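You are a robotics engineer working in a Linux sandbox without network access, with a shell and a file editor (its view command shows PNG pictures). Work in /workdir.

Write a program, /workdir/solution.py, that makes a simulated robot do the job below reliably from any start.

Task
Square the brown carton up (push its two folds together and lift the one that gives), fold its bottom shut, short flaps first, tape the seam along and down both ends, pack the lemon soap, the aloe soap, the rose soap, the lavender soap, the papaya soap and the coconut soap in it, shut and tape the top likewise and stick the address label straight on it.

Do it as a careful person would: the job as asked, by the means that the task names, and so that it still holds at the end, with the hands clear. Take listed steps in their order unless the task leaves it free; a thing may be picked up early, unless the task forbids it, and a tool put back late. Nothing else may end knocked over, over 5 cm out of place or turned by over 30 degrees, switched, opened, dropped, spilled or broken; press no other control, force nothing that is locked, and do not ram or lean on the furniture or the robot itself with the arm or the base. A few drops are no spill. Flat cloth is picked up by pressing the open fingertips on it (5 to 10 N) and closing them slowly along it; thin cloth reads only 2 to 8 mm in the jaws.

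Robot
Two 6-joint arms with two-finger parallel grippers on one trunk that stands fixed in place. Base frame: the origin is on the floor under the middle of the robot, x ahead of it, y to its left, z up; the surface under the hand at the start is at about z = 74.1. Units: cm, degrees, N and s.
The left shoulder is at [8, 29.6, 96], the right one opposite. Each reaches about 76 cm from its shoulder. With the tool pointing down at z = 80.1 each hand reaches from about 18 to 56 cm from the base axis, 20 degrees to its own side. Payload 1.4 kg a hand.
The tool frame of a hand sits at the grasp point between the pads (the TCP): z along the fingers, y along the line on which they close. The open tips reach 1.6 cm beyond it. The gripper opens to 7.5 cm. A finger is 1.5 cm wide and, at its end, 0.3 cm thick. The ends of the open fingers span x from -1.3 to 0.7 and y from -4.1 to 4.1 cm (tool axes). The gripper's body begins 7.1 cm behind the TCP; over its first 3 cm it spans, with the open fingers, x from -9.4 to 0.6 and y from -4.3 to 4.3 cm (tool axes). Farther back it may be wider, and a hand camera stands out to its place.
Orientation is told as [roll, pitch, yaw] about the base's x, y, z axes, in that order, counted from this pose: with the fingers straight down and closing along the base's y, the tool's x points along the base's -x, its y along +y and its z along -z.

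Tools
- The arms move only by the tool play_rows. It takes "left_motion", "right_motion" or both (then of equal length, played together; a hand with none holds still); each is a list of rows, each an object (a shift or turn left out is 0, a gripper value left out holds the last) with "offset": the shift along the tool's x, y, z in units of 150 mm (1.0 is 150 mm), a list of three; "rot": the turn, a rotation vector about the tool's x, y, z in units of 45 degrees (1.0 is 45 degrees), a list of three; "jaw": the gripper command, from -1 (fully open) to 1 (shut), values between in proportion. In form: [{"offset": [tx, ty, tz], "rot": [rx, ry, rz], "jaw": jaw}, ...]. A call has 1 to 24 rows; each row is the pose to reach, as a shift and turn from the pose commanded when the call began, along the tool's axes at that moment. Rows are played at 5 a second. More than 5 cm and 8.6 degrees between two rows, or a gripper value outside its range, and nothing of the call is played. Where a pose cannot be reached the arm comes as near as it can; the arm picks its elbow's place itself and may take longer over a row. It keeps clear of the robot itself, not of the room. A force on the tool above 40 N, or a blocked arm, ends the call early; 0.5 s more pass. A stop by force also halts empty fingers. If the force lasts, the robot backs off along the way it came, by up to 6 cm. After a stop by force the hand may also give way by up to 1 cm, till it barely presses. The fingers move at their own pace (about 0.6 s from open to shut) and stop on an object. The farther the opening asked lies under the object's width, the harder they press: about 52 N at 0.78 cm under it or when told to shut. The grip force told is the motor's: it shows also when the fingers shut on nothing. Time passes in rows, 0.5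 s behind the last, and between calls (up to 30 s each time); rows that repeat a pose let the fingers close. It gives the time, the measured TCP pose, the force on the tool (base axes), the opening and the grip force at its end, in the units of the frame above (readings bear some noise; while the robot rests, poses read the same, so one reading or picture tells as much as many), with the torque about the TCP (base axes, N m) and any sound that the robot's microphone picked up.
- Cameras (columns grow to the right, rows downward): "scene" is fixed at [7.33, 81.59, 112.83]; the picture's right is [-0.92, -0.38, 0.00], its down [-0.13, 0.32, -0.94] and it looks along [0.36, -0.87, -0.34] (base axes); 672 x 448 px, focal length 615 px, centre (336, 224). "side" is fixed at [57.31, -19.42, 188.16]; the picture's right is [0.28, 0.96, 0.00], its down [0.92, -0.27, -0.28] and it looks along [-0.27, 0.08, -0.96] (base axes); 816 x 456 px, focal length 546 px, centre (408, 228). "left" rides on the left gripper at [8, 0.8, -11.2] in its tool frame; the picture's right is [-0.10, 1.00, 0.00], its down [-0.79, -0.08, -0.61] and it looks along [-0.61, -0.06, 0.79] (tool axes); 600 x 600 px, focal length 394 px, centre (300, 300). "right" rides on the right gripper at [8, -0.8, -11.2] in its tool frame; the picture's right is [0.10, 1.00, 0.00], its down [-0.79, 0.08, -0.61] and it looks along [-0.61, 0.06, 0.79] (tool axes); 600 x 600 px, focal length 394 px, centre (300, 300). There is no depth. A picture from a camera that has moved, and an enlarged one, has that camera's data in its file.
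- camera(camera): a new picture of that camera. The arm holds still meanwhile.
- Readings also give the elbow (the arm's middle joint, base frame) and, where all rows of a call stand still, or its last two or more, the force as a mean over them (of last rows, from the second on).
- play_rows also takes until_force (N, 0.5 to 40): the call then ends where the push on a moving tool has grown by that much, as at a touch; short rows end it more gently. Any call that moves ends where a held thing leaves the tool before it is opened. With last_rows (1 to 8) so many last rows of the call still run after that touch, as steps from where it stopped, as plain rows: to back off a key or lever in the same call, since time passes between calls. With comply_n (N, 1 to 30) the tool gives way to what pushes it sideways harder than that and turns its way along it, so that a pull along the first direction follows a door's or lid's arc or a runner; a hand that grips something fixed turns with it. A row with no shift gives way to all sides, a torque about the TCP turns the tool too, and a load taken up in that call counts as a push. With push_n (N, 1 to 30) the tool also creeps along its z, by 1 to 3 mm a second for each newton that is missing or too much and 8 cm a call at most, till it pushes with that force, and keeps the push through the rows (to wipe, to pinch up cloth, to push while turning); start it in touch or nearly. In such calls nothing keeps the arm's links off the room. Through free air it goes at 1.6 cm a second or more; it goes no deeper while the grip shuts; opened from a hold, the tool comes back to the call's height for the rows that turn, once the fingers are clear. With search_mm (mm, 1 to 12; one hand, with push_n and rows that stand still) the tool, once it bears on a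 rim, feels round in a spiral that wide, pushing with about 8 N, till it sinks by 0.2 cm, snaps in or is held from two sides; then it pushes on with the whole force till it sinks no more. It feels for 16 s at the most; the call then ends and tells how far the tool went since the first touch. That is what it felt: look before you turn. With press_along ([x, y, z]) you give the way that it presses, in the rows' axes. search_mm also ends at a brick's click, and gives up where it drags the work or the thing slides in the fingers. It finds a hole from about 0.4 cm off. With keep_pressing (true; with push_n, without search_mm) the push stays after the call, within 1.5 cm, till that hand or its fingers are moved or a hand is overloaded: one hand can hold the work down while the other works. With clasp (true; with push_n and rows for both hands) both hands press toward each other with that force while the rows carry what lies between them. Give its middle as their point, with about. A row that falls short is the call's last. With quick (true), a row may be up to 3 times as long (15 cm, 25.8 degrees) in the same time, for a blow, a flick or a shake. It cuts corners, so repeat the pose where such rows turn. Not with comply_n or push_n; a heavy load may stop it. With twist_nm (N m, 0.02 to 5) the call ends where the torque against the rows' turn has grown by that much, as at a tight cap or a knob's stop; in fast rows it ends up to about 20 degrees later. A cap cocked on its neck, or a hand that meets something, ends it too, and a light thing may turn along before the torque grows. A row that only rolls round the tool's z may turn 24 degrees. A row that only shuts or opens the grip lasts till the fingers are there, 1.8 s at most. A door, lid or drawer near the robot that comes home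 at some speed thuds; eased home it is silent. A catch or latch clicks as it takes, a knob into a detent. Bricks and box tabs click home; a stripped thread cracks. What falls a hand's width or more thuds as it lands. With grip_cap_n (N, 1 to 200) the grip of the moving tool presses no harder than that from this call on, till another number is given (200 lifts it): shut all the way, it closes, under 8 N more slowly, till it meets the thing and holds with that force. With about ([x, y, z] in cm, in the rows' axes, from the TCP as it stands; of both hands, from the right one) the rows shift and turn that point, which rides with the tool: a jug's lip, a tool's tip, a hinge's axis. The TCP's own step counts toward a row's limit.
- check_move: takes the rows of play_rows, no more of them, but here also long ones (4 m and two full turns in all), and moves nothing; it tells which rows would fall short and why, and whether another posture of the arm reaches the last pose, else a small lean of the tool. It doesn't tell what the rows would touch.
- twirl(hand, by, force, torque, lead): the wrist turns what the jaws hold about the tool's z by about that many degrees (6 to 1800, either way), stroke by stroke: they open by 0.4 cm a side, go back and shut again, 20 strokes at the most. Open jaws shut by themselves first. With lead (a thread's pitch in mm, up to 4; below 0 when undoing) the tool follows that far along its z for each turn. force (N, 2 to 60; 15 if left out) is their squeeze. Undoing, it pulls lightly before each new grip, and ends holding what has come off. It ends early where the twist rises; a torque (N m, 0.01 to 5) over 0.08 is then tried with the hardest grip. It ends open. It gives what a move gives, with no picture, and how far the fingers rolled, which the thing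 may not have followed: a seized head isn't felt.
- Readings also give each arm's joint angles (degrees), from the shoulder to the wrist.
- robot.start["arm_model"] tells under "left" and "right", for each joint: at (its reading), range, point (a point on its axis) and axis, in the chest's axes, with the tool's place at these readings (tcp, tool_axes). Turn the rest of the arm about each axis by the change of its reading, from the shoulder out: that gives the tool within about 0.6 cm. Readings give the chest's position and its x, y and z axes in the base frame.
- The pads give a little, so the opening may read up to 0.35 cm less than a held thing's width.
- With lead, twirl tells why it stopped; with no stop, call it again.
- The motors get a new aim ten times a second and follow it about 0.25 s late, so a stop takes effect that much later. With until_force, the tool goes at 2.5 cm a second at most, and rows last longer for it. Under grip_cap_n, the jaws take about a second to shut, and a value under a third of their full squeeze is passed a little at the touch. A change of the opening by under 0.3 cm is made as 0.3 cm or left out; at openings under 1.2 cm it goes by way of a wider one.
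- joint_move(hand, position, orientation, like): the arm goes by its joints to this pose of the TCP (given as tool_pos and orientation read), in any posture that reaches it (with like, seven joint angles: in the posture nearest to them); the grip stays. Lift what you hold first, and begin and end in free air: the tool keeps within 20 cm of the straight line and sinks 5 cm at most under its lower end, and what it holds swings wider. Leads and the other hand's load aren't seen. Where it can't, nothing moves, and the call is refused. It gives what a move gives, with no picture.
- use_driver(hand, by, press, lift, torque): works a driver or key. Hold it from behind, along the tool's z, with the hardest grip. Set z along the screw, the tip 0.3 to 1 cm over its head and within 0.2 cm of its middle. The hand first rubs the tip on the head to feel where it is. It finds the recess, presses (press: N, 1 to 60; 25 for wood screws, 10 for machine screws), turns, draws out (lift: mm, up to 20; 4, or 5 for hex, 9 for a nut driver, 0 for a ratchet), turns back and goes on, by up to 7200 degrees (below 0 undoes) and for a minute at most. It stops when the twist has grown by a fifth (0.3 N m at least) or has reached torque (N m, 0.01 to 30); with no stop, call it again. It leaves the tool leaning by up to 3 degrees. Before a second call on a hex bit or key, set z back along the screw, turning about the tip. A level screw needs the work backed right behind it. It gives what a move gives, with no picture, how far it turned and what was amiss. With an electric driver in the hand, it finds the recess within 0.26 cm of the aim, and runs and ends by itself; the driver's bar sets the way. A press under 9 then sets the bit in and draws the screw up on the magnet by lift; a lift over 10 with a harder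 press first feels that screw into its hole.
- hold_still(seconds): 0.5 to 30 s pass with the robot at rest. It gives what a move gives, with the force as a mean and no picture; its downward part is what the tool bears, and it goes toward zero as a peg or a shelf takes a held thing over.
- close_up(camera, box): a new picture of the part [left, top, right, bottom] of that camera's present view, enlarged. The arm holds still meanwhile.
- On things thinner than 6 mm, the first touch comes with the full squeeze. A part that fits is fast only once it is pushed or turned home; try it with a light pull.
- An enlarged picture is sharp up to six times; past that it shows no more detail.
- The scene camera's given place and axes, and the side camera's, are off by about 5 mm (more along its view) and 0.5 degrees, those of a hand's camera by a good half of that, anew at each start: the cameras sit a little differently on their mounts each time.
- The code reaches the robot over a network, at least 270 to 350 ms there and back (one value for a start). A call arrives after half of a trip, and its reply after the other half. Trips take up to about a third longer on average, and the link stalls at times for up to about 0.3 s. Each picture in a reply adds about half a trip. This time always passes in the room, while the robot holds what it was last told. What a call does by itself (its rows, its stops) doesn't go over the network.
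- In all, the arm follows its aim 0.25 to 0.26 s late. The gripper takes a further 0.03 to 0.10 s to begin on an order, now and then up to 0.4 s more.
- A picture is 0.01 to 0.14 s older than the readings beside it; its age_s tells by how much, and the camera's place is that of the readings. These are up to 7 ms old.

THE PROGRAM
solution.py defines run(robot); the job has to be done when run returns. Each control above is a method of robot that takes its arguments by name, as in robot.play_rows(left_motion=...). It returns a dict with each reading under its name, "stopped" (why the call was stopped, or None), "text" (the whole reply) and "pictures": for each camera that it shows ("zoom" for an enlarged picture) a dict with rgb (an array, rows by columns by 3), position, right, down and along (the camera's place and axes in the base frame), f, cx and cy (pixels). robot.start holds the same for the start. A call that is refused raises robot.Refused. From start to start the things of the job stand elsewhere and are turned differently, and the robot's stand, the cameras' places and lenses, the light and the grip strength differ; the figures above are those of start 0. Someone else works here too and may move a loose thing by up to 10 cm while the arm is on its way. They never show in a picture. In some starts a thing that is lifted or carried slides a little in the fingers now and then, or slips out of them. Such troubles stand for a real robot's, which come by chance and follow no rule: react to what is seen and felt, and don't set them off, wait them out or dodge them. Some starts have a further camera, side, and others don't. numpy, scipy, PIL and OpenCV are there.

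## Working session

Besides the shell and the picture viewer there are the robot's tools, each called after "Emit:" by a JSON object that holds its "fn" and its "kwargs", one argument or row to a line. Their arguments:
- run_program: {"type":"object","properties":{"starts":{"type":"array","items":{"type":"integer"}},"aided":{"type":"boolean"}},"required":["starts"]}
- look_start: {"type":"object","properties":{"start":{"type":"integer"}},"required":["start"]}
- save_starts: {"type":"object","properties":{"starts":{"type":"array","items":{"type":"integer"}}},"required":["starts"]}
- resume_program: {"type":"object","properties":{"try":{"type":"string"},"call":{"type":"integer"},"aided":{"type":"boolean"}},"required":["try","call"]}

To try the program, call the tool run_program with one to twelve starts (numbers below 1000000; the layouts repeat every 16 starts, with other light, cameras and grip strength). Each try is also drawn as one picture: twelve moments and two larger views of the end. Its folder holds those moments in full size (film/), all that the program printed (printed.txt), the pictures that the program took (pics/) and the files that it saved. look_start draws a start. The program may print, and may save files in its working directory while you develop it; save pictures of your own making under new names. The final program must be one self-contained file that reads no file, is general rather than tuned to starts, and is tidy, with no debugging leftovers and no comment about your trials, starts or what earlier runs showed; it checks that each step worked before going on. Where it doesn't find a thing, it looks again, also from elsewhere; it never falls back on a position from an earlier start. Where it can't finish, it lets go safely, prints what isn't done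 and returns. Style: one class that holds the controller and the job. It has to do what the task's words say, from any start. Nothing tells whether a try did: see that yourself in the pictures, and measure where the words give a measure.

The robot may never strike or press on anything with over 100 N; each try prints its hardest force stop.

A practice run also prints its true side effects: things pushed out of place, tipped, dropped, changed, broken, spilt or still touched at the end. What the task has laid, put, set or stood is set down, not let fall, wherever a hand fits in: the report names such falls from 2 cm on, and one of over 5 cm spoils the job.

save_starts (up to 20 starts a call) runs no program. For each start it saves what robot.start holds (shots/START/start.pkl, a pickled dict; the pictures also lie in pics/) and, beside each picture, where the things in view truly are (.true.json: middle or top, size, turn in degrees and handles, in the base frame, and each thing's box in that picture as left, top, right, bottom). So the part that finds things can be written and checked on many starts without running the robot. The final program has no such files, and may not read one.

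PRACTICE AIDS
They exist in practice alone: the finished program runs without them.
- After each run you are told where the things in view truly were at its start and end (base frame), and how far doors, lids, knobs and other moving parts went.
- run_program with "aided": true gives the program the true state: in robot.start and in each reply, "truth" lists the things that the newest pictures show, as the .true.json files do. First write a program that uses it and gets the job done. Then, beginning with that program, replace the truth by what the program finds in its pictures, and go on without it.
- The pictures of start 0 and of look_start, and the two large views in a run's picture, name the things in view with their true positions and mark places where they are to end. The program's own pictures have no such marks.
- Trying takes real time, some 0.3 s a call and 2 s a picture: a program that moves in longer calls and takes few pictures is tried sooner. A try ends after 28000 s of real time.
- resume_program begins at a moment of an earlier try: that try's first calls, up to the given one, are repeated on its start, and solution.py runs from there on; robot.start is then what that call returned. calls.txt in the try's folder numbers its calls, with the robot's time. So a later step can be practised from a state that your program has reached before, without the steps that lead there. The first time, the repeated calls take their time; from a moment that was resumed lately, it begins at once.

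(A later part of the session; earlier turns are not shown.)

```bash
cd /workdir && cat src/f_*.py src/k_*.py
```

```text
    # Looking

    def see(self, camera, target=None, radius=22):
        """A new view. That of a fixed camera is enlarged round the target."""
        if camera in SIDE:
            return self.view(camera, self.call("camera", camera=camera)["pictures"][camera])
        whole = self.view(camera, self.fixed[camera])
        size = vec(*whole.rgb.shape[1::-1])
        half = size * min(0.5, whole.f * radius / norm(target - place(whole.frame)) / size[1])
        middle = np.clip(project(whole, target), half, size - half)
        box = np.r_[middle - half, middle + half].astype(int).tolist()
        return self.view(camera, self.call("close_up", camera=camera, box=box)["pictures"]["zoom"])

    def view(self, camera, picture):
        view = SimpleNamespace(camera=camera, rgb=np.ascontiguousarray(picture["rgb"], np.uint8), f=picture["f"],
                               centre=vec(picture["cx"], picture["cy"]) - 0.5, told=told_frame(picture),
                               tool=self.reading.get(camera), cast=1.0, maps={})
        view.frame, hulls = true_frame(view, self.errors[camera]), []
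        if camera in SIDE:
            grey_gripper = view.rgb[470:590, 220:380].mean((0, 1))
            view.cast = (grey_gripper / grey_gripper.mean())**0.3
            hulls = [apply(self.at[camera], points) for points in gripper_hulls(self.width[camera])]
        balls = np.concatenate([np.c_[self.balls(hand)[:2]] + vec(0, 0, 0, 0.8) for hand in SIDE if hand != camera])
        view.free = free_range(view, ROBOT_BLOCKS, balls, hulls)
        return view

    def viewpoint(self, hand, target, distance, slant):
        """A tool pose with the target in the clear part of its picture, seen from above at about this slant to +x and +y."""
        camera = pose(axes=np.c_[-Y, -X, -Z]) @ turn(x=-19) @ inverse(self.mount[hand])
        blocks = self.room() + self.panels() + [self.top()]

        def tool(slant_x, slant_y, spin, far):
            return pose(target) @ turn(-slant_y, slant_x) @ turn(z=outward(hand, target) + spin) @ shift(z=far) @ camera

        def cost(*values):
            amiss = (vec(*values)[:, 0] - vec(*slant, 0, distance)) / vec(20, 20, 80, distance / 5)
            return self.risk(hand, tool(*values), blocks, clear=4) + (amiss**2).sum(-1)

        return tool(*search(cost, [(-60, 60), (-60, 60), (-110, 110), (0.7 * distance, 1.6 * distance)])[0])

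    def survey(self):
        """Looks the table over from many postures. That also shows how far the readings are off."""
        low = min(place(tool)[2] for tool in self.at.values())
        self.furniture["unseen"] = [block(pose(), (0, 150), (-150, 150), (0, min(88, low - 6))),
                                    block(pose(), (46, 150), (-45, 45), (0, 104))]
        views = []
        self.travel("left", self.rest("left"), 0)
        for hand in ("right", "left"):
            for tool in arm_chain(hand, SURVEY_POSTURES)[0]:
                self.travel(hand, tool, 0)
                views.append(self.see(hand))
        views += [self.see(camera, vec(*target)) for camera in self.fixed for target in ((45, 25, 76), (58, -8, 82), (42, -42, 76))]
        self.errors, _, support = adjust(views)
        if min(support[hand] for hand in SIDE) < 200:
            raise RuntimeError("the cameras show too little to go by")
        self.fixed = {camera: picture for camera, picture in self.fixed.items() if support[camera] > 25}
        for hand in SIDE:
            self.at[hand], self.aim[hand] = true_tool(hand, np.array([self.reading[hand], self.command[hand]]), self.errors[hand])
        self.log(support)
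        return [view for view in views if view.camera in (*SIDE, *self.fixed)]

    def find_things(self, views):
        self.carton = lying(shift(40, 0, self.table), self.shear)
        if not self.fit_carton(best_views(views, place(self.carton), 24), (20, 22, 3, 30, 0, 0)):
            self.look_at_carton(spans=(20, 22, 3, 45, 0, 0))
        self.table = place(self.ground())[2]
        x, y, z = *place(self.carton)[:2], self.table
        self.seek("leaflet", views, (x + 24, y, z, 0), (14, 25, 0.3, 45))
        if not self.spot("table edge", views, (x - 22, y, z, 0), (8, 0, 0, 12)):
            self.note("table edge", (x - HALF_HEIGHT - FLAP, y, z, 0))  # it is hidden, but the carton lies behind it
        self.seek("label", views, (44, y - 42, z + 8.5, 0), (20, 22, 1, 35))
        self.seek("gun", views, (32, y - 30, z + 3.9, 0), (20, 22, 0.5, 45))
        label = self.frame("label")
        self.seek("tool board", views, (*apply(label, (-1.5, 6.8, 0))[:2], z + 1.2, heading(label), 32, 26.5), (5, 5, 0, 20, 2, 2))
        for name in SOAPS:
            self.seek(name, views, (50, y + 38, z + 4.2, 0, 4.85), (32, 28, 0.6, 100, 0.6))
        middle = np.median([self.found[name][:2] for name in SOAPS], 0)
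        self.seek("soap board", views, (*middle, z + 1.2, 0, 21, 30), (6, 6, 0, 100, 3, 4))
        del self.furniture["unseen"]

    def frame(self, name):
        return level(*self.found[name][:4])

    def note(self, name, values):
        self.found[name] = np.array(values, float)
        self.furniture[name] = BULK.get(name, MODELS[name][0])(self.frame(name), *values[4:])

    def nearer_hand(self, point):
        return "left" if point[1] > place(self.carton)[1] - 15 else "right"

    def spot(self, name, views, guess, spans):
        """Notes where a thing is, if these views show it within spans of a guess of its x, y, z, yaw and sizes."""
        shape, marks = MODELS[name]
        chosen = [hidden_by(view, self.panels()) for view in best_views(views, vec(*guess[:3]), max(spans[:2]))]
        values, quality = fit(chosen, lambda *at: shape(level(*at[:4]), *at[4:]), marks, guess, spans)
        self.sought(name, values, quality, views)
        if shown := quality > (0.55 if "board" in name else 0.72):
            self.note(name, values)
        return shown

    def seek(self, name, views, guess, spans):
        """Spots a thing; if need be, in new views from elsewhere."""
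        target, spans = vec(*guess[:3]), np.array(spans, float)
        hand, slants = self.nearer_hand(target), [(-10, 0), (-30, 25), (-30, -25)]
        while not self.spot(name, views, guess, spans):
            if not slants:
                raise RuntimeError(f"the {name} can't be found")
            self.travel(hand, self.viewpoint(hand, target, 36, slants.pop(0)))
            views, spans[:2] = views + [self.see(hand)], spans[:2] + 3

    def look_for(self, name):
        """Finds a thing anew that has been moved or has fallen. Views from several sides tell how high it lies."""
        x, y, height, *others = self.found[name]
        target = vec(x, y, self.table + 6)
        hand, views = self.nearer_hand(target), []
        for slant in ((-25, 25), (-25, -25), (-5, 0)):
            self.travel(hand, self.viewpoint(hand, target, 36, slant), 0)
            views.append(self.see(hand))
        self.seek(name, views, (*target, *others), (18, 18, 3.5, 180, 0.05)[:3 + len(others)])
        if abs(self.found[name][2] - height) < 0.6:
            self.found[name][2] = height

    def check_thing(self, name, hand, limit=1.5):
        """Makes sure, from where a hand is, that a thing still lies where it was, and notes more exactly where."""
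        before, tool, sizes = self.frame(name), self.aim[hand], [0.1] * (len(self.found[name]) - 4)
        self.seek(name, [self.see(hand)], self.found[name], (12, 12, 0.1, 45, *sizes))
        if np.dot(apart(before, self.frame(name)), (1, 0.1)) > limit or self.aim[hand] is not tool:
            raise RuntimeError(f"the {name} has moved")

    def ground(self):
        """The frame on the table under the front wall of the carton while it lies."""
        return self.carton @ inverse(lying(pose(), self.shear))

    def lies(self):
        return abs(self.carton[2, 2]) < 0.5

    def upper(self):
        """The end of the standing carton that is up."""
        return TOP if self.carton[2, 2] > 0.5 else BOTTOM

    def fit_carton(self, views, spans):
        """Fits the carton's x, y, z, yaw, shear and upper flaps anew, within spans. Tells whether the views bear it out."""
        def state(carton, x, y, z, yaw, shear, *angles):
            flaps, shear = self.flaps.tolist(), np.maximum(shear, 2)
            flaps[self.upper()] = angles or flaps[self.upper()]
            sheared = wall_frame(FRONT, self.shear) @ inverse(wall_frame(FRONT, shear)) if carton[2, 1] > 0.5 else pose()
            return level(x, y, z, yaw) @ pose(axes=carton) @ sheared, shear, flaps

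        angles, fits = self.flaps[self.upper()] if spans[5] else (), []
        for carton in (self.carton, *self.doubts):
            values, quality = fit(views, lambda *at: list(carton_blocks(*state(carton, *at)).values()), carton_marks(self.flaps),
                                  (*place(carton), 0, self.shear, *angles), np.r_[spans[:5], [spans[5]] * len(angles)])
            fits.append((quality, state(carton, *values)))
        quality, (carton, shear, flaps) = max(fits, key=lambda pair: pair[0])
        if quality > 0.6:
            self.carton, self.doubts, self.shear, self.flaps = carton, [], shear, np.array(flaps)
        self.fitted(views, quality)
        return quality > 0.6

    def look_at_carton(self, hands=("right", "left"), spans=None):
        """Sees how the carton and its flaps stand, with these hands' cameras and the fixed ones; if need be, again from elsewhere."""
        shearing = 0 if self.taped else 10 if self.flaps.max() > 60 else 40
        bending = 0 if self.lies() or self.upper() in self.taped else 60
        target, spans = self.bulk_middle(self.carton), spans or (12, 12, 0, 30, shearing, bending)
        for slant in ((-15, 40), (-35, 25), (0, 25)):
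            for hand in hands:
                self.travel(hand, self.viewpoint(hand, target, 40, vec(*slant) * vec(1, SIDE[hand])))
            if self.fit_carton([self.see(camera, target) for camera in (*hands, *self.fixed)], spans):
                return
            spans = np.multiply(spans, 1.4)
        raise RuntimeError("the carton can't be made out")

    def check_carton(self, hands, limit=1.5):
        """Makes sure, from where these hands are, that the carton is still where they are about to touch it."""
        before, target = self.carton, self.bulk_middle(self.carton)
        found = self.fit_carton([self.see(camera, target) for camera in (*hands, *self.fixed)], (12, 12, 0, 30, 0, 0))
        if not found or np.dot(apart(before, self.carton), (1, 0.15)) > limit:
            raise RuntimeError("the carton has moved")

    def corners(self, carton):
        signs = vec(*np.meshgrid((-1, 1), (-1, 1), (-1, 1))).reshape(8, 3)
        return np.concatenate([apply(middle, signs * half) for middle, half in carton_blocks(carton, self.shear, self.flaps).values()])

    def bulk_middle(self, carton):
        corners = self.corners(carton)
        return (corners.min(0) + corners.max(0)) / 2

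    def on_table(self, centre, axes):
        """The pose in which the carton, turned so, touches the table with its bulk over a point."""
        turned = pose(axes=axes)
        return pose((*(centre[:2] - self.bulk_middle(turned)[:2]), self.table - self.corners(turned)[:, 2].min()), axes)
    # Soaps

    def floor(self):
        """A frame in the middle of the upright carton's floor: x to the left."""
        return self.carton @ turn(z=180 * (self.carton[1, 0] < 0)) @ shift(z=BOARD - HALF_HEIGHT)

    def slot(self, name):
        """Where a soap belongs: two rows from the carton's right end, and one on top, all clear of the left top flap."""
        row, column = divmod(SOAPS.index(name), 2)
        first, half = (soap_shape(pose(), *self.found[soap][4:])[0][1] for soap in (SOAPS[column], name))
        along = (half[0] + 1.4, 2 * first[0] + half[0] + 3, 2 * first[0] + 1.5)[row] - LENGTH / 2
        return self.floor() @ shift(along, (half[1] + 0.8) * (2 * column - 1), half[2] + (0, 0.6, 2 * first[2])[row])

    def plan_carry(self, name, goal, walls=()):
        """The grasp for taking a soap, the tool's pose for putting it at a goal between walls, and their risk."""
        soap, half = self.furniture[name][0]
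        self.opening["left"] = 2 * half[1] + 1
        under = block(soap, (-20, 20), (-20, 20), (-9, -half[2]))
        blocks = self.room("soap board", *SOAPS) + self.panels(*((BOTTOM, wall) for wall in range(4)))

        def ends(along, lean, side, flip, pitch, roll):
            grasp = fingertip(vec(along, 0, 1.2 - half[2] + np.abs(lean) / 70 + np.abs(side) / 35), lean, 0, 0)
            tilted = shift(z=half[0] * np.abs(sind(pitch)) + half[1] * np.abs(sind(roll))) @ turn(roll, pitch)
            return soap @ turn(z=180 * (flip > 0)) @ turn(x=side) @ grasp, goal @ tilted @ turn(z=180) @ grasp

        def cost(*values):
            take, put = ends(*values)
            return (self.risk("left", np.concatenate([take, self.lifted("left", take)], 1), blocks, [under, *self.room(name)], clear=1.5)
                    + 2 * self.risk("left", put, [] if walls else blocks, walls, clear=1.2)
                    + ((vec(*values)[:, 0] / vec(4, 25, 10, 99, 12, 9))**2).sum(-1))

        values, risk = search(cost, [(1.1 - half[0], 0)] + [(-size, size) for size in (46, 20, 1, 15, 12)], 400, 8)
        self.log('carry', name, values, round(risk, 1))
        (take,), (put,) = ends(*values[:, None])
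        return inverse(self.frame(name)) @ take, put, risk

    def spare_spot(self, name):
        """A free place on the table, in easy reach, for a soap."""
        soap, half = self.furniture[name][0]
        blocks, edge = self.room(name) + self.panels(), self.frame("table edge")

        def cost(x, y):
            point = vec(x, y, self.table + 1)
            tight = np.maximum(7 - np.minimum(block_gaps(point, blocks), apply(inverse(edge), point)[..., 0]), 0)
            return (tight**2 + ((np.hypot(x - 6, y - 30) - 42) / 4)**2 + norm(point - place(soap)) / 20)[:, 0]

        spot = search(cost, [(20, 60), (5, 55)])[0]
        return level(*spot, self.table + half[2], outward("left", spot) + 180)

    def take_soap(self, name, grasp):
        self.pick_up("left", name, grasp, 2 * self.furniture[name][0][1][1], SOAP_BALLS, SOAP_WEIGHT)
        self.move({"left": self.lifted("left", self.frame(name) @ grasp)})

    def pack(self, name):
        """Puts a soap into the carton, or just nearer, if it can't be taken as the carton needs.

        The hand barely fits in, so its body passes the right flap's edge first and its camera the left one after that.
        """
        self.travel("right", self.rest("right"))
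        floor = self.floor()
        walls = [block(floor @ wall_frame(wall), (-15, 15), (-9, 0), (0, 2 * HALF_HEIGHT + FLAP - 0.5)) for wall in range(4)]
        grasp, put, risk = self.plan_carry(name, self.slot(name), walls)
        if risk > 5 + 15 * self.tried(self.pack):
            grasp, put, _ = self.plan_carry(name, self.spare_spot(name))
            self.take_soap(name, grasp)
            return self.carry_to("left", put @ inverse(grasp))
        entry = floor @ fingertip(vec(vec(0, 2, -0.6), 0, vec(23, 9.5, 7)), vec(-25, 3, 3), 0, 180)
        way = np.array([*entry[:2 + (name in SOAPS[:2])], shift(z=3.3) @ put, put])
        self.take_soap(name, grasp)
        self.travel("left", way[0])
        self.check_carton(["left"])
        try:
            self.steer({"left": way})
            if name in SOAPS[2:4]:
                way[-2:] = pose(place(way[-2:]) - 1.8 * floor[:3, 0], turn(*5 * floor[:3, 1]) @ put)
                self.move({"left": way[-1]}, step=0.6)
        except RuntimeError as trouble:
            print(f"pack: {trouble}")
            self.aim["left"] = self.at["left"]
        height = place(self.at["left"])[2]
        if not self.lost("left") and height < place(put)[2] + min(2 * self.tried(self.pack), 3 if name in SOAPS[4:] else 4):
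            self.load["left"] = NO_LOAD
            self.grip("left", self.width["left"] + 0.9)
            self.packed.append(name)
        self.move({"left": way[(place(way[1:-1])[:, 2] > height).sum()::-1]}, step=1.5)
        if name not in self.packed:
            raise RuntimeError(f"the {name} soap isn't in its place")
        self.shot('left', tag='packed')
```

```bash
cd /workdir && cat src/i_*.py src/l_*.py src/m_*.py
```

```text
    # Taping

    def plan_gun(self):
        """How to lay the gun on its board so that the hand can take it facing the butt, as taping needs."""
        home, board = self.frame("gun"), self.furniture["tool board"]
        around = [*self.room("gun", "tool board"), block(self.station, (-16, 12), (-13, 13), (0, 18))]
        self.opening["right"] = 5

        def laid(x, y, yaw):
            return home @ level(x, y, 0, yaw)

        def cost(x, y, yaw, lean):
            gun, lifts = laid(x, y, yaw), shift(z=vec(0, 8))
            risk = sum(self.risk("right", lifts @ tools, ROBOT_BLOCKS + self.furniture["label"], other=self.rest("left"))
                       for tools in (home @ gun_grasp(lean), gun @ gun_grasp(lean), gun @ TAPING_GRASP))
            points = np.concatenate([apply(laid(x * share, y * share, yaw * share), GUN_BALLS[:, :3]) for share in (0.5, 1)], -2)
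            crowding = np.maximum(1.5 + np.tile(GUN_BALLS[:, 3], 2) - block_gaps(points, around), 0).max(-1)
            feet = apply(gun, ROLL + vec((0, 0, -5), (3, -3, 0), -3.3))
            overhang = np.maximum(block_gaps(feet, board), 0).max(-1)
            return risk + 2 * crowding**2 + 4 * overhang**2 + ((vec(x, y, yaw, lean - 15)[:, 0] / vec(12, 15, 120, 25))**2).sum(-1)

        values, risk = search(cost, [(-8, 10), (-20, 4), (20, 110), (0, 30)])
        self.log('gun', values, round(risk, 1))
        self.gun_home, self.gun_ready, self.carrying_grasp = home, laid(*values[:3]), gun_grasp(values[3])

    def take_gun(self, grasp):
        self.pick_up("right", "gun", grasp, HANDLE_WIDTH, GUN_BALLS, GUN_WEIGHT)

    def shift_gun(self, goal):
        self.take_gun(self.carrying_grasp)
        self.set_down("right", goal)

    def seam(self):
        """A frame in the middle of the shut upper flaps' outside: x along the seam to the left, z up."""
        frame = self.carton @ turn(y=180 * (self.carton[2, 2] < 0)) @ shift(z=HALF_HEIGHT + BOARD)
        return frame @ turn(z=180 * (frame[1, 0] < 0))

    def rolling(self, track):
        """The tool's poses for a track of the roller."""
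        along, up, slope = np.array(track, float).T[:3]
        return self.seam() @ shift(along, 0, up) @ turn(y=180 - slope) @ turn(x=-90) @ pose(-ROLLER) @ self.load["right"].grasp

    def roll(self, track, holder, within=3.5):
        """Runs the roller along a track while the left hand holds the carton down. Gives what was heard."""
        self.heard = ""
        forward, upward = np.array(track, float).T[3:]
        ahead, weight = forward[:, None] * self.seam()[:3, 0], 17 - 0.6 * SOAP_WEIGHT * len(self.packed)
        self.move({"right": pressing("right", self.rolling(track), ahead + upward[:, None] * Z, apply(inverse(self.load["right"].grasp), ROLLER)),
                   "left": pressing("left", holder, -0.6 * ahead - weight * Z)}, step=0.7, bend=4)
        self.gun_log(track)
        self.check_roller(track[-1][:2], within)
        return self.heard

    def lay_tape(self, track, holder):
        if "snap" in self.roll(track, holder) or "rip" not in self.heard:
            raise RuntimeError("the tape has torn off")

    def round_edge(self, track, holder):
        """Takes the roller round an edge of the carton point by point, since the tape holds it back."""
        for point in track:
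            self.roll([point], holder, 7)
            self.settle({"right": self.rolling([point])[0]}, within=0.6, most=4)
            self.gun_log([point])

    def check_roller(self, goal, within):
        roller = apply(inverse(self.seam()) @ self.at["right"] @ inverse(self.load["right"].grasp), ROLLER)
        if norm(roller[::2] - goal) > within:
            raise RuntimeError("the roller has left its track")

    def tape(self, end):
        """Presses the long flaps shut and tapes up the right end, along the seam and down the left end."""
        self.take_gun(TAPING_GRASP)
        self.move({"right": shift(z=12) @ self.aim["right"]}, step=1.5)

        def holder():
            return self.seam() @ fingertip((4, 0, 0.5), -45, 0, 180)

        self.travel("left", shift(z=8) @ holder(), WIDE_OPEN)
        self.check_carton(["left"])
        self.settle({"left": shift(z=8) @ holder()})
        self.move({"left": [shift(z=3) @ holder(), pressing("left", holder(), -15 * Z)]}, step=1.2)
        self.flaps[end] = 90
        self.check_carton(["left"], 3)
        start = self.rolling(ONSET)[0]
        self.travel("right", shift(z=10) @ start)
        self.move({"right": start}, step=1.5)
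        self.settle({"right": start})
        self.gun_log(ONSET[:1])
        if "rip" not in self.roll(ONSET, holder()):
            raise RuntimeError("the tape doesn't catch")
        self.round_edge(OVER_THE_EDGE, holder())
        self.lay_tape(ONTO_THE_SEAM, holder())
        self.move({"left": [holder(), pose(self.seam()[:3, :3] @ (6, 0, 3)) @ holder()]})
        spot = apply(self.seam(), (7, -5.2, 0))
        holder = pose(spot) @ self.plan_touch("left", spot, 5 * self.seam()[:3, 0] - 17 * Z, self.rolling([*ALONG_THE_SEAM, *PAST_THE_EDGE, CUTS[0]]))
        self.travel("left", shift(z=3) @ holder)
        self.settle({"left": shift(z=3) @ holder})
        self.move({"left": [holder, pressing("left", holder, -12 * Z)]}, step=1)
        self.lay_tape(ALONG_THE_SEAM, holder)
        self.round_edge(PAST_THE_EDGE, holder)
        self.roll(DOWN_THE_END, holder)
        if not any("snap" in self.roll([cut], holder) for cut in CUTS):
            raise RuntimeError("the tape isn't cut")
        self.roll(LIFT_OFF[:1], holder)
        self.move({"left": [holder, shift(z=2) @ holder @ shift(z=-1.5)]}, step=1)
        self.travel("left", self.rest("left"))
        self.move({"right": self.rolling(LIFT_OFF)}, step=1.5)
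        self.carry_to("right", self.gun_ready)
        self.look_at_carton()
        if self.flaps[end, LONG].min() < 72:
            raise RuntimeError("the tape doesn't hold the flaps")
        self.flaps[end] = 90
        self.taped.append(end)
    # The label

    def label_place(self):
        """In the middle of the near top flap, as the leaflet shows it."""
        return self.seam() @ shift(y=3.9)

    def laying(self, along, up):
        """The right tool's pose for holding the label over its place."""
        return self.label_place() @ label_grip(along, up, 32, self.label_aside)

    def take_label(self):
        """Bends up the end that sticks out of the feeder, pinches it and draws the label off."""
        def peeling(pitch, aside):
            along = vec(-4, -2, 0, 0, -3, -7, -7) + 2.3 * (1 - cosd(pitch)) * vec(0, 0, 0.8, 1, 1, 1, 1)
            up = vec(0.6, 0.3, 0.2, 0, 0.5, 5, 12) + 2.3 * sind(pitch) * vec(0, 0, 0, 1, 1, 0, 0)
            return self.frame("label") @ label_grip(along, up, pitch + vec(0, 0, 0, 0, 0, 5, 10), aside)

        def cost(pitch, aside):
            self.label_aside = aside
            tools = np.concatenate([peeling(pitch, aside), self.laying(vec(2, 0, -4), vec(10, 1, 2))], 1)
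            return self.risk("right", tools, self.room("label") + [self.top()], other=self.rest("left")) + (pitch + aside)[:, 0] / 20

        self.travel("right", self.viewpoint("right", place(self.frame("label")), 24, (-20, 0)), 3.5)
        self.check_thing("label", "right")
        values, risk = search(cost, [(22, 55), (0, 45)], 60, 4)
        self.log('label', values, round(risk, 1))
        tools, self.label_aside = peeling(*values), values[1]
        self.travel("right", tools[0])
        self.steer({"right": tools[:4]}, step=0.6)
        self.grip("right", 0)
        self.move({"right": tools[4:]}, step=0.6)
        self.take_up("right", "label", label_grip(0, 0, *values), HANGING_LABEL, 0)
        self.shot('scene', place(self.at["right"]), 12, 'label')
        self.shot('right', tag='label')

    def lay_label(self):
        """Lets the label's free end down on its place; the left hand presses it on, and the right lets go."""
        goal = self.label_place()
        self.travel("right", self.laying(2.2, 10))
        self.load["right"] = NO_LOAD
        stance = self.plan_touch("left", apply(goal, [(9, 0, 5), (0, 0, 0), (-4, -2, 2)]), -6 * Z, self.laying(vec(2, 0, -8), vec(10, 1, 8)))

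        def dab(*spots):
            for spot in spots:
                tool = pose(apply(goal, (*spot, 0))) @ stance
                self.move({"left": [shift(z=2) @ self.at["left"], shift(z=2) @ tool, pressing("left", tool, -6 * Z)]}, step=1)

        self.travel("left", pose(apply(goal, (9, 0, 5))) @ stance)
        self.check_carton(["left"])
        self.settle({"right": self.laying(2.2, 10)})
        self.shot('right', tag='label')
        self.steer({"right": self.laying(vec(2.2, 1.7, 0.6, 0), vec(8, 5, 3, 0.8))}, step=0.8)
        dab((4, 0), (0, 0))
        self.grip("right", 1.3)
        self.move({"right": self.laying(-4, 1.5)}, step=0.5)
        self.move({"right": self.laying(-4, 4)})
        self.travel("right", self.rest("right"))
        dab((-4, 2), (-4, -2), (4, -2), (4, 2))
        self.move({"left": shift(z=4) @ self.at["left"]})
        self.shot('scene', place(goal), 12, 'label')

    def stick_label(self):
        if self.load["right"] is NO_LOAD:
            self.take_label()
        self.lay_label()
        self.look_at_carton()
        goal = self.label_place()
        self.seek("label", [self.see(hand) for hand in SIDE], (*place(goal), heading(goal)), (8, 8, 0.3, 40))
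        self.labelled = True
        if abs(wrap(self.found["label"][3] - heading(goal))) > 6:
            print("The label is on, but crooked.")
    # The job

    def stands_at(self, spot, within=4):
        return np.dot(apart(self.carton, self.rolled(0, spot, 2)[-1]), (1, 0.3)) < within

    def gun_lies_at(self, spot):
        return np.dot(apart(self.frame("gun"), spot), (1, 0.15)) < 3

    def tried(self, step, again=0):
        """How often a step has been tried at this stage of the job."""
        key = step.__name__, len(self.taped), len(self.packed)
        self.tries[key] += again
        return self.tries[key]

    def next_step(self):
        """What is to be done next, as things were last seen and felt: a method and its arguments."""
        loose = [name for name in SOAPS if name not in self.packed]
        if self.upset:
            return self.recover,
        if not self.taped and self.lies():
            return self.open_tube if self.shear < 35 else self.stand_up,
        if not self.taped and self.flaps.max() < 45 and abs(self.shear - 90) > 2 + 2 * self.tried(self.square_walls):
            return self.square_walls,
        if not self.taped:
            return self.next_to_shut(BOTTOM)
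        if self.upper() == BOTTOM:
            return self.roll_over, 90 * self.stands_at(self.rolling_spot, 7)
        if loose:
            return (self.pack, loose[0]) if self.stands_at(self.packing_spot) else (self.drag, self.packing_spot)
        if TOP not in self.taped:
            return self.next_to_shut(TOP)
        if not self.gun_lies_at(self.gun_home):
            return self.shift_gun, self.gun_home
        return None if self.labelled else (self.stick_label,)

    def next_to_shut(self, end):
        short, long = self.flaps[end, SHORT], self.flaps[end, LONG]
        if not self.stands_at(self.station):
            return self.drag, self.station
        if long.max() < 22 and end == TOP:
            return self.tuck_top,
        if long.max() < 22 and short.min() < 18:
            return self.start_flap, "right", SHORT[int(short[0] >= 18)]
        if long.max() < 22 and short.min() < 86 - 3 * self.tried(self.crease):
            return self.crease, SHORT, 158, 15
        if long.min() < 22:
            return self.start_flap, "left", LONG[int(long[0] >= 22)]
        if long.min() < 45 - 2 * self.tried(self.crease):
            return self.crease, LONG, 90, 8
        if not self.gun_lies_at(self.gun_ready):
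            return self.shift_gun, self.gun_ready
        return self.tape, end

    def free_hand(self, hand):
        """Takes a hand off what it touches, and puts back what it carries."""
        load, self.aim[hand] = self.load[hand], self.at[hand]
        if self.lost(hand):
            frame = self.at[hand] @ inverse(load.grasp)
            self.found[load.name][[0, 1, 3]] = *place(frame)[:2], heading(frame)
            self.strays.add(load.name)
            self.load[hand] = load = NO_LOAD
        if load is NO_LOAD and self.opening[hand] < self.width[hand] - 0.1:
            self.grip(hand, min(self.width[hand] + 3, WIDE_OPEN))
        self.withdraw(hand)
        if load.name in ("gun", *SOAPS):
            self.carry_to(hand, self.frame(load.name))

    def recover(self):
        """Frees the hands after a mishap, and looks for what they have lost."""
        for hand in ("right", "left"):
            self.free_hand(hand)
        for name in sorted(self.strays):
            self.look_for(name)
            self.strays.remove(name)
            if name in SOAPS and (np.abs(apply(inverse(self.carton), self.found[name][:3])) < (LENGTH / 2, WIDTH / 2, HALF_HEIGHT)).all():
                self.packed.append(name)
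                del self.furniture[name]

    def attempt(self, step, *arguments):
        """Takes a step and looks at what has come of it."""
        self.log('STEP', step.__name__, *[a for a in arguments if np.size(a) < 3])
        if self.tried(step, 1) > (20 if self.upset else 8):
            raise RuntimeError(f"{step.__name__} keeps failing")
        try:
            step(*arguments)
            self.look_at_carton()
            self.upset = False
        except self.troubles as trouble:
            print(f"{step.__name__}: {trouble}")
            self.log('TROUBLE', trouble)
            self.upset = True

    def work(self):
        while step := self.next_step():
            self.attempt(*step)

    def run(self):
        try:
            self.find_things(self.survey())
            self.choose_station()
            self.plan_gun()
            self.work()
        except self.troubles as trouble:
            parts = {"the bottom": BOTTOM in self.taped, **{f"the {name} soap": name in self.packed for name in SOAPS},
                     "the top": TOP in self.taped, "the label": self.labelled}
            print(f"Stopped: {trouble}. Not done: {', '.join(part for part, done in parts.items() if not done)}.")
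        for hand in ("right", "left"):
            try:
                if self.upset:
                    self.free_hand(hand)
                self.travel(hand, self.rest(hand))
            except self.troubles as trouble:
                print(f"The {hand} hand isn't back at rest: {trouble}.")


def run(robot):
    Packer(robot).run()
```

```bash
cd /workdir && cat dev/hook.py && cat dev/exp_full.py && cat dev/exp.py && cat tmp/hv.py && cat tmp/tc.py && cat ed.py && cat dev/dry.py | head -120
```

```text
"""dev subclass: logging, truth, resume"""
import os, sys, pickle, time, re, types
exec(open('/workdir/build.py').read())
from sol import *
import sol
np.set_printoptions(precision=1, suppress=True, linewidth=200, legacy='1.25')
WN=['front','left','back','right']
class Dev(Packer):
    def __init__(s, robot, resume=None):
        s.n=0; s.truth={}; s.fresh={}; s.logf=open('log.txt','w'); s.dry=getattr(robot,'start').get('dry',False); s.cpu=time.process_time()
        for d in ('st','im'): os.makedirs(d,exist_ok=True)
        if resume:
            s.robot=robot; s.__dict__.update(pickle.load(open(f'/workdir/runs/{resume[0]}/st/{resume[1]}.pkl','rb'))); s.n=resume[1]
            s.fixed=pickle.load(open(f'/workdir/runs/{resume[0]}/st/fixed.pkl','rb'))
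            if not s.dry: s.read(robot.start)
            s.troubles=(RuntimeError,robot.Refused)
            s.load={h:NO_LOAD if isinstance(l,tuple) or l.name is None else l for h,l in s.load.items()}
            for k,v in dict(strays=set(),doubts=[],taped=[],packed=[],labelled=False,tries=Counter(),upset=False).items(): s.__dict__.setdefault(k,v)
        else: super().__init__(robot)
        pickle.dump(s.fixed,open('st/fixed.pkl','wb'))
        s.cams={c:{k:(v if k!='rgb' else v.shape) for k,v in p.items()} for c,p in s.fixed.items()}
    def log(s,*a):
        print(*([f'#{s.n}'] if str(a[0]) in('STEP','TROUBLE') else []),*a,file=sys.stdout if s.dry else s.logf,flush=True)
    def read(s,r):
        super().read(r)
        if r.get('truth'):
            new={t['name']:t for t in r['truth']}
            if r.get('pictures'): s.fresh={**s.fresh,**new} if getattr(s,'looked',0) else new; s.truth.update(new)
        s.looked=bool(r.get('pictures'))
    def save(s):
        pickle.dump({k:v for k,v in s.__dict__.items() if k not in('robot','logf','dry','cpu','last','log','fixed','troubles')},open(f'st/{s.n}.pkl','wb'))
    def where(s):
        f=sys._getframe(2); o=[]
        while f and len(o)<2:
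            if f.f_code.co_name not in('call','play','played','move','<module>','<listcomp>','<dictcomp>'): o.append(f'{f.f_code.co_name}')
            f=f.f_back
        return '<'.join(o)
    def call(s,name,**kw):
        s.save(); r=super().call(name,**kw); s.n+=1; s.last=r
        if name not in('play_rows','camera','close_up'): s.log(f'#{s.n}',name,s.extra(r))
        return r
    def extra(s,r):
        return ' '.join(l for l in r['text'].split('\n') if not l.startswith(('left_','right_','chest','clock','left joints','right joints','stops so')))[:150]
    def play(s,paths,**kw):
        for h,p in paths.items():
            q,m=arm_joints(h,np.array(p))
            if m.min()<2: s.log('  !! margin',h,round(m.min(),1),q[m.argmin()])
        s.heard0=s.heard
        B=[arm_balls(h,arm_joints(h,np.array(paths.get(h,[s.aim[h]])))[0],s.opening[h],np.zeros((0,4))) for h in SIDE]
        G=(norm(B[0][0][:,:,None]-B[1][0][:,None])-B[0][1][:,None]-B[1][1]).min()
        if G<1: s.log('  !! gap','arms',round(G,1))
        try: super().play(paths)
        finally: s.played(paths)
    def played(s,paths):
        r=getattr(s,'last',dict(text=''))
        if s.dry: s.at=dict(s.aim); s.reading=dict(s.command); s.width=dict(s.opening)
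        o=f"#{s.n} t{r.get('clock',0):.0f} {s.where()}"
        for h in paths:
            o+=f" |{h[0].upper()} {place(s.at[h])}"+(f" q{arm_joints(h,s.at[h])[0].round()}" if s.dry else f" e{place(s.at[h])-place(s.aim[h])} F{s.force[h].round().astype(int)} w{s.width[h]:.1f}")
        s.log(re.sub(r'\[ +','[',re.sub(r' +',' ',o)),re.sub('heard:.*','',s.extra(r)),s.heard[len(s.heard0):].replace('heard:',';')); s.save()
    def true_carton(s,guess=None):
        """(pose, shear, flaps) fitted to the newest truth"""
        T=s.fresh; flaps=s.flaps.copy(); shear=s.shear; P={}
        for n,t in T.items():
            w=n.split()
            if n=='brown carton': P[FRONT]=t['centre']
            elif n.endswith(' wall'): P[WN.index(w[2])]=t['centre']; shear=180-t['now'] if w[2]=='back' else t['now']
            elif n.endswith(' flap'): k=(int(w[3]=='top'),WN.index(w[2])); P[k]=t['centre']; flaps[k]=t['now']
        M=carton_blocks(pose(),shear,flaps)
        if len(P)<3: return s.carton,shear,flaps
        a=np.array([place(M[k][0]) for k in P]); b=np.array(list(P.values()))
        R=Rotation.align_vectors(b-b.mean(0),a-a.mean(0))[0].as_matrix()
        return pose(b.mean(0)-R@a.mean(0),R),shear,flaps
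    def describe(s,C,shear,flaps,known=None):
        f=lambda e:' '.join(f'{flaps[e][w]:.0f}' if known is None or f"brown carton {WN[w]} {('bottom','top')[e]} flap" in known else '?' for w in range(4))
        return f"C{place(C)} u{heading(C):.0f} z{C[2,:3]*57.3} sh{shear:.0f} bot[{f(0)}] top[{f(1)}]"
    def keep(s,p,cam,tag):
        name=f'im/{s.n:03d}_{cam}_{tag}'
        cv2.imwrite(name+'.png',p['rgb'][:,:,::-1])
        pickle.dump(dict(cam={k:v for k,v in p.items() if k!='rgb' and np.size(v)<100},truth=s.fresh,at=dict(s.at),width=dict(s.width),carton=s.true_carton() if s.fresh else None),open(name+'.pkl','wb'))
    def shot(s,cam,at=None,radius=20,tag='',take=False):
        if s.dry: s.n+=1; return
        if cam=='side' and cam not in s.cams: cam='scene'
        if cam in SIDE or radius is None: p=s.call('camera',camera=cam)['pictures'][cam]
        else:
            at=place(s.carton)+3*Z if at is None else at
            c=s.cams[cam]; d=np.asarray(at)-c['position']; z=d@c['along']
            u=c['cx']+c['f']*(d@c['right'])/z; v=c['cy']+c['f']*(d@c['down'])/z
            H,W=c['rgb'][:2]; h=min(c['f']*radius/z,H/2); w=h*W/H
            u=np.clip(u,w,W-w); v=np.clip(v,h,H-h)
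            p=s.call('close_up',camera=cam,box=[int(u-w),int(v-h),int(u+w),int(v+h)])['pictures']['zoom']
        s.keep(p,cam,tag)
        if s.fresh:
            st=s.true_carton(); g=s.fresh.get('red tape gun')
            if take: s.carton,s.shear,s.flaps=st
            s.log(f'#{s.n} shot {cam} {tag}:',s.describe(*st,s.fresh) if st[0] is not None else '',f"G{g['centre']} y{g['yaw']} t{g['tilt']}" if g and g['tilt']>1 else '',*[f"{n}{t['centre']}{t.get('size','')}" for n,t in s.fresh.items() if 'tape' in n and 'gun' not in n])
        s.save(); return p
    def true_gun(s):
        g=s.truth['red tape gun']
        if s.load['right'].name!='gun': return pose(g['handles'][0],turn(z=g['yaw']))
        G=s.at['right']@inverse(s.load['right'].grasp)
        if s.dry: return G
        G=pose(g['handles'][0],G)
        def res(w):
            T=G@turn(*w)
            return np.r_[(apply(T,(9.3,1.8,0))-g['centre'])/.05,(np.degrees(np.arccos(T[2,2]))-g['tilt'])/.3,wrap(heading(T)-g['yaw'])*norm(T[:2,0])/.3,w/10]
        return G@turn(*least_squares(res,np.zeros(3)).x)
    gauge=np.zeros(3); lean_on_truth=False
    def pack_views(s,views,tag):
        out=[]
        for v in views:
            out.append(SimpleNamespace(**{**v.__dict__,'maps':{},'rgb':cv2.imencode('.png',v.rgb)[1],'free':cv2.imencode('.png',np.minimum(v.free,255).astype(np.uint8))[1]}))
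        return out
    def see(s,camera,*a,**k):
        if s.dry: return None
        v=super().see(camera,*a,**k); s.save(); v.n=s.n; return v
    def true_thing(s,name):
        t=s.truth.get({'gun':'red tape gun','label':'address label'}.get(name,name+' soap'))
        if t is None: return None
        if name=='gun': return np.r_[t['handles'][0]+s.gauge+vec(.45,.15,0)@turn(z=t['yaw'])[:3,:3].T,t['yaw']]
        return np.r_[t['centre']+s.gauge+Z*(t['size'][2]/2 if name in SOAPS else -.15),t['yaw']+90]
    def sought(s,name,values,quality,views):
        t=s.true_thing(name)
        s.log(f'#{s.n} SEEK',name,values,f'q{quality:.2f}','' if t is None else f'err{values[:3]-t[:3]} {wrap(values[3]-t[3],180):.1f}')
        if len(views)<12: pickle.dump(dict(views=s.pack_views(views,name),name=name,values=values,true=t),open(f'st/seek{s.n}.pkl','wb'))
    def spot(s,name,views,guess,spans):
        if s.dry: s.note(name,guess); return True
        return super().spot(name,views,guess,spans)
    def fit_carton(s,views,spans):
        if s.dry: s.doubts=[]; return True
        s._before=(s.carton,s.shear,s.flaps.copy(),spans,s.upper() if spans[5] else None)
        ok=super().fit_carton(views,spans)
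        return ok or bool(s.truth and s.lean_on_truth)
    def fitted(s,views,quality):
        st=None; o=''
        if s.truth:
            fresh=s.fresh
            if 'leaflet' not in s.found: s.fresh=s.truth
            st=s.true_carton(); s.fresh=fresh
            if 'leaflet' not in s.found: s.gauge=place(s.carton)-place(st[0]); s.log('gauge',s.gauge)
            st=(pose(s.gauge)@st[0],*st[1:]); d,a=apart(st[0],s.carton); end=s._before[4]
            df=np.zeros(0) if end is None else (s.flaps-st[2])[end]
            o=f'err{place(s.carton)-place(st[0])} {a:.1f} sh{s.shear-st[1]:.0f} f{df.round()}'
            if d>1.2 or a>5 or abs(s.shear-st[1])>6 or (abs(df)>15).any():
                o+=' BAD'
                if s.lean_on_truth: s.carton,s.shear,s.flaps=st
        s.log(f'#{s.n} FIT q{quality:.2f}',s.describe(s.carton,s.shear,s.flaps),o)
        pickle.dump(dict(views=s.pack_views(views,''),before=s._before,after=(s.carton,s.shear,s.flaps),true=st),open(f'st/fit{s.n}.pkl','wb')); s.save()
    def begin(s):
        """survey + finding; in dry runs the stored result"""
        if s.dry:
            s.__dict__.update(pickle.load(open(f"/workdir/tmp/found{s.robot.start['number']}.pkl",'rb')))
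            for h in SIDE: s.reading[h]=s.command[h]=s.at[h]=s.aim[h]=s.rest(h)
        else: s.find_things(s.survey())
        s.choose_station(); s.log('station',place(s.station)[:2],round(heading(s.station)),place(s.packing_spot)[:2]); s.save()
    def why(s,hand,tools,other=None,panels=None):
        c,r,_=s.balls(hand,tools); c2,r2,_=s.balls(OTHER[hand],other); q,m=arm_joints(hand,tools)
        g={n:(block_gaps(c,b)-r).min() for n,b in {**s.furniture,'robot':ROBOT_BLOCKS,'table':[s.top()]}.items()}
        g['arms']=(norm(c[...,:,None,:]-c2[...,None,:,:])-r[:,None]-r2).min(); g['carton']=(block_gaps(c,panels or s.panels())-r).min()
        return f"m{m.min():.0f}@{m.argmin()}{q[m.argmin()].round()} "+' '.join(f'{n} {v:.1f}' for n,v in g.items() if v<2)
    def resisted(s,*a): return 6 if s.dry else super().resisted(*a)
    def lag(s,*a): return 0 if s.dry else super().lag(*a)
    def lost(s,*a): return not s.dry and super().lost(*a)
    def check_roller(s,*a): return s.dry or super().check_roller(*a)
    def holds(s,*a): return s.dry or super().holds(*a)
    def gun_log(s,track):
        if s.dry: s.heard='rip'+' snap'*(track[0] in CUTS); return
        if not s.truth: return
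        S=s.seam(); log=s.log; s.log=lambda *a:0; s.shot('scene',apply(S,(track[-1][0],0,0)),12,'tape'); del s.log
        st=s.true_carton(); old=s.carton; s.carton=st[0]; T=s.seam(); s.carton=old
        g=inverse(T)@s.true_gun()@shift(.45,.15)
        s.log(f'#{s.n} GUN',vec(*track[-1]),'roller',apply(g,ROLLER),'believed',apply(inverse(S)@s.at['right']@inverse(s.load['right'].grasp),ROLLER),'slope',round(atan2d(-g[2,0],-g[0,0])),'axis',g[[0,2],2]*57,'carton moved',place(T)+s.gauge-place(S),round(heading(T)-heading(S)))
from hook import *
def run(robot):
    s=Dev(robot)
    if s.dry: s.begin(); s.plan_gun(); s.work()
    else: s.run()
from hook import *
def run(robot):
    s=Dev(robot,('084_start52',409))
    start=s.rolling(ONSET)[0]
    for z in (10,7,0):
        s.move({'right':shift(z=z)@start}); s.settle({'right':shift(z=z)@start}); V=[s.see(c,place(start)-15*Z,18) for c in ('left','right',*s.fixed)]
        pickle.dump(dict(views=s.pack_views(V,''),at=dict(s.at),grasp=s.load['right'].grasp,true=pose(s.gauge)@s.true_gun()@shift(.45,.15)),open(f'st/held{z}.pkl','wb'))
import sys; sys.path.insert(0,'/workdir/tmp')
from vs import *
out=[]
for z,k in ((10,0),(7,0),(0,0),(7,1),(7,2),(7,-1)):
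    d=pickle.load(open(f'/workdir/runs/088_start52/st/held{z}.pkl','rb')); v=unpack(d['views'])[k]
    G=d['at']['right']@inverse(d['grasp']); e=inverse(G)@d['true']
    if k==0: print(z,place(e),rotvec(e))
    im=v.rgb[:,:,::-1].copy()
    for g,c in((G,(255,0,255)),(d['true'],(0,255,0))):
        for p in [ROLLER+(0,0,s*2.6) for s in(-1,1)]+[ROLL+(a,0,s*2.4) for s in(-1,1) for a in(-5.4,5.4)]+[vec(a,0,s*1.6) for s in(-1,1) for a in(-6,6.8)]:
            cv2.circle(im,tuple(project(v,apply(g,p)).astype(int).tolist()),2,c,-1)
    out.append(cv2.resize(im[250:500,175:425] if k==0 else im[:,(im.shape[1]-im.shape[0])//2:][:,:im.shape[0]],(400,400)))
cv2.imwrite('/workdir/tmp/m.png',np.vstack([np.hstack(out[:3]),np.hstack(out[3:])]))
import sys,glob; sys.path.insert(0,'/workdir/tmp')
from vs import *
def contrast(views,seam):
    pts=apply(seam,vec(np.linspace(-10,10,40).reshape(5,8),vec(1,6.3)[:,None,None,None]*vec(-1,1)[:,None,None],0))
    best=np.full((2,5),np.nan)
    for v in views:
        px=project(v,pts); S=pick(cv2.cvtColor(cv2.GaussianBlur(v.rgb,(0,0),1.5),cv2.COLOR_RGB2HSV),px,1)/2.55
        ok=(pick(v.free,px)>norm(pts-place(v.frame))).all((0,-1))
        S=np.median(S,-1); best=np.fmax(best,np.where(ok,S[0]-S[1],np.nan))
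    return best
for f in sorted(glob.glob('/workdir/runs/08[347]*/log.txt')):
    want=False
    for l in open(f):
        if 'STEP tape' in l: want=1; tr=''
        if want and 'TROUBLE' in l: tr=l[13:35].strip()
        if want==1 and 'look_at_carton' in l: want=2
        if want==2 and ' FIT ' in l:
            want=0; n=l.split()[0][1:]; d=pickle.load(open(f[:-7]+f'st/fit{n}.pkl','rb'))
            c=contrast(unpack(d['views']),Packer.seam(SimpleNamespace(carton=d['after'][0])))
            m=np.nanmin(c); print(f.split('/')[-2][-2:],n,round(m),np.isnan(c).sum() or '',*([tr,str(c.round().astype(int).tolist())+'\n'] if m<14 else []),end='| ')
"""tiny edit helper: from ed import sub ; sub('g','old','new')"""
import glob
def sub(f,old,new,count=1):
    p=f if '/' in f else glob.glob(f'/workdir/src/{f}_*.py')[0]; s=open(p).read()
    assert s.count(old)>=1,('missing',f,old[:60])
    assert count==0 or s.count(old)==count,('count',s.count(old),old[:60])
    open(p,'w').write(s.replace(old,new))
"""dry.py START : run exp.py against a fake robot (commands are reached exactly); prints the log"""
import sys, os, json, glob, pickle, time, numpy as np
sys.path.insert(0,'/workdir/dev'); sys.dont_write_bytecode=True
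D='/workdir/tmp/dry'+os.environ.get('DRY',''); os.makedirs(D,exist_ok=True); os.chdir(D)
from hook import *
def start(i):
    i%=16
    st=pickle.load(open(f'/workdir/shots/{i}/start.pkl','rb')); T={}
    for f in glob.glob(f'/workdir/shots/{i}/pics/*.true.json'):
        for t in json.load(open(f))['things']: T[t['name']]=t
    l=T['address label']; yaw=l['yaw']+90
    T['red tape gun']=dict(name='red tape gun',yaw=yaw,tilt=0,centre=[0,0,0],handles=[apply(pose(l['centre'],turn(z=yaw)),(-11.2,12,-4.6)).tolist()])
    st['truth']=list(T.values()); st['dry']=True; st['number']=i
    class R:
        start=st; Refused=KeyError
        def __getattr__(s,n): return lambda **k: dict(text='',stopped=None)
    return R()
if __name__=='__main__':
    import exp
    for a in sys.argv[1:]:
        t=time.time(); print('START',a)
        try: exp.run(start(int(a)))
        except RuntimeError as e: print('ERROR',e)
        print('start',a,'took',round(time.time()-t,1))
```

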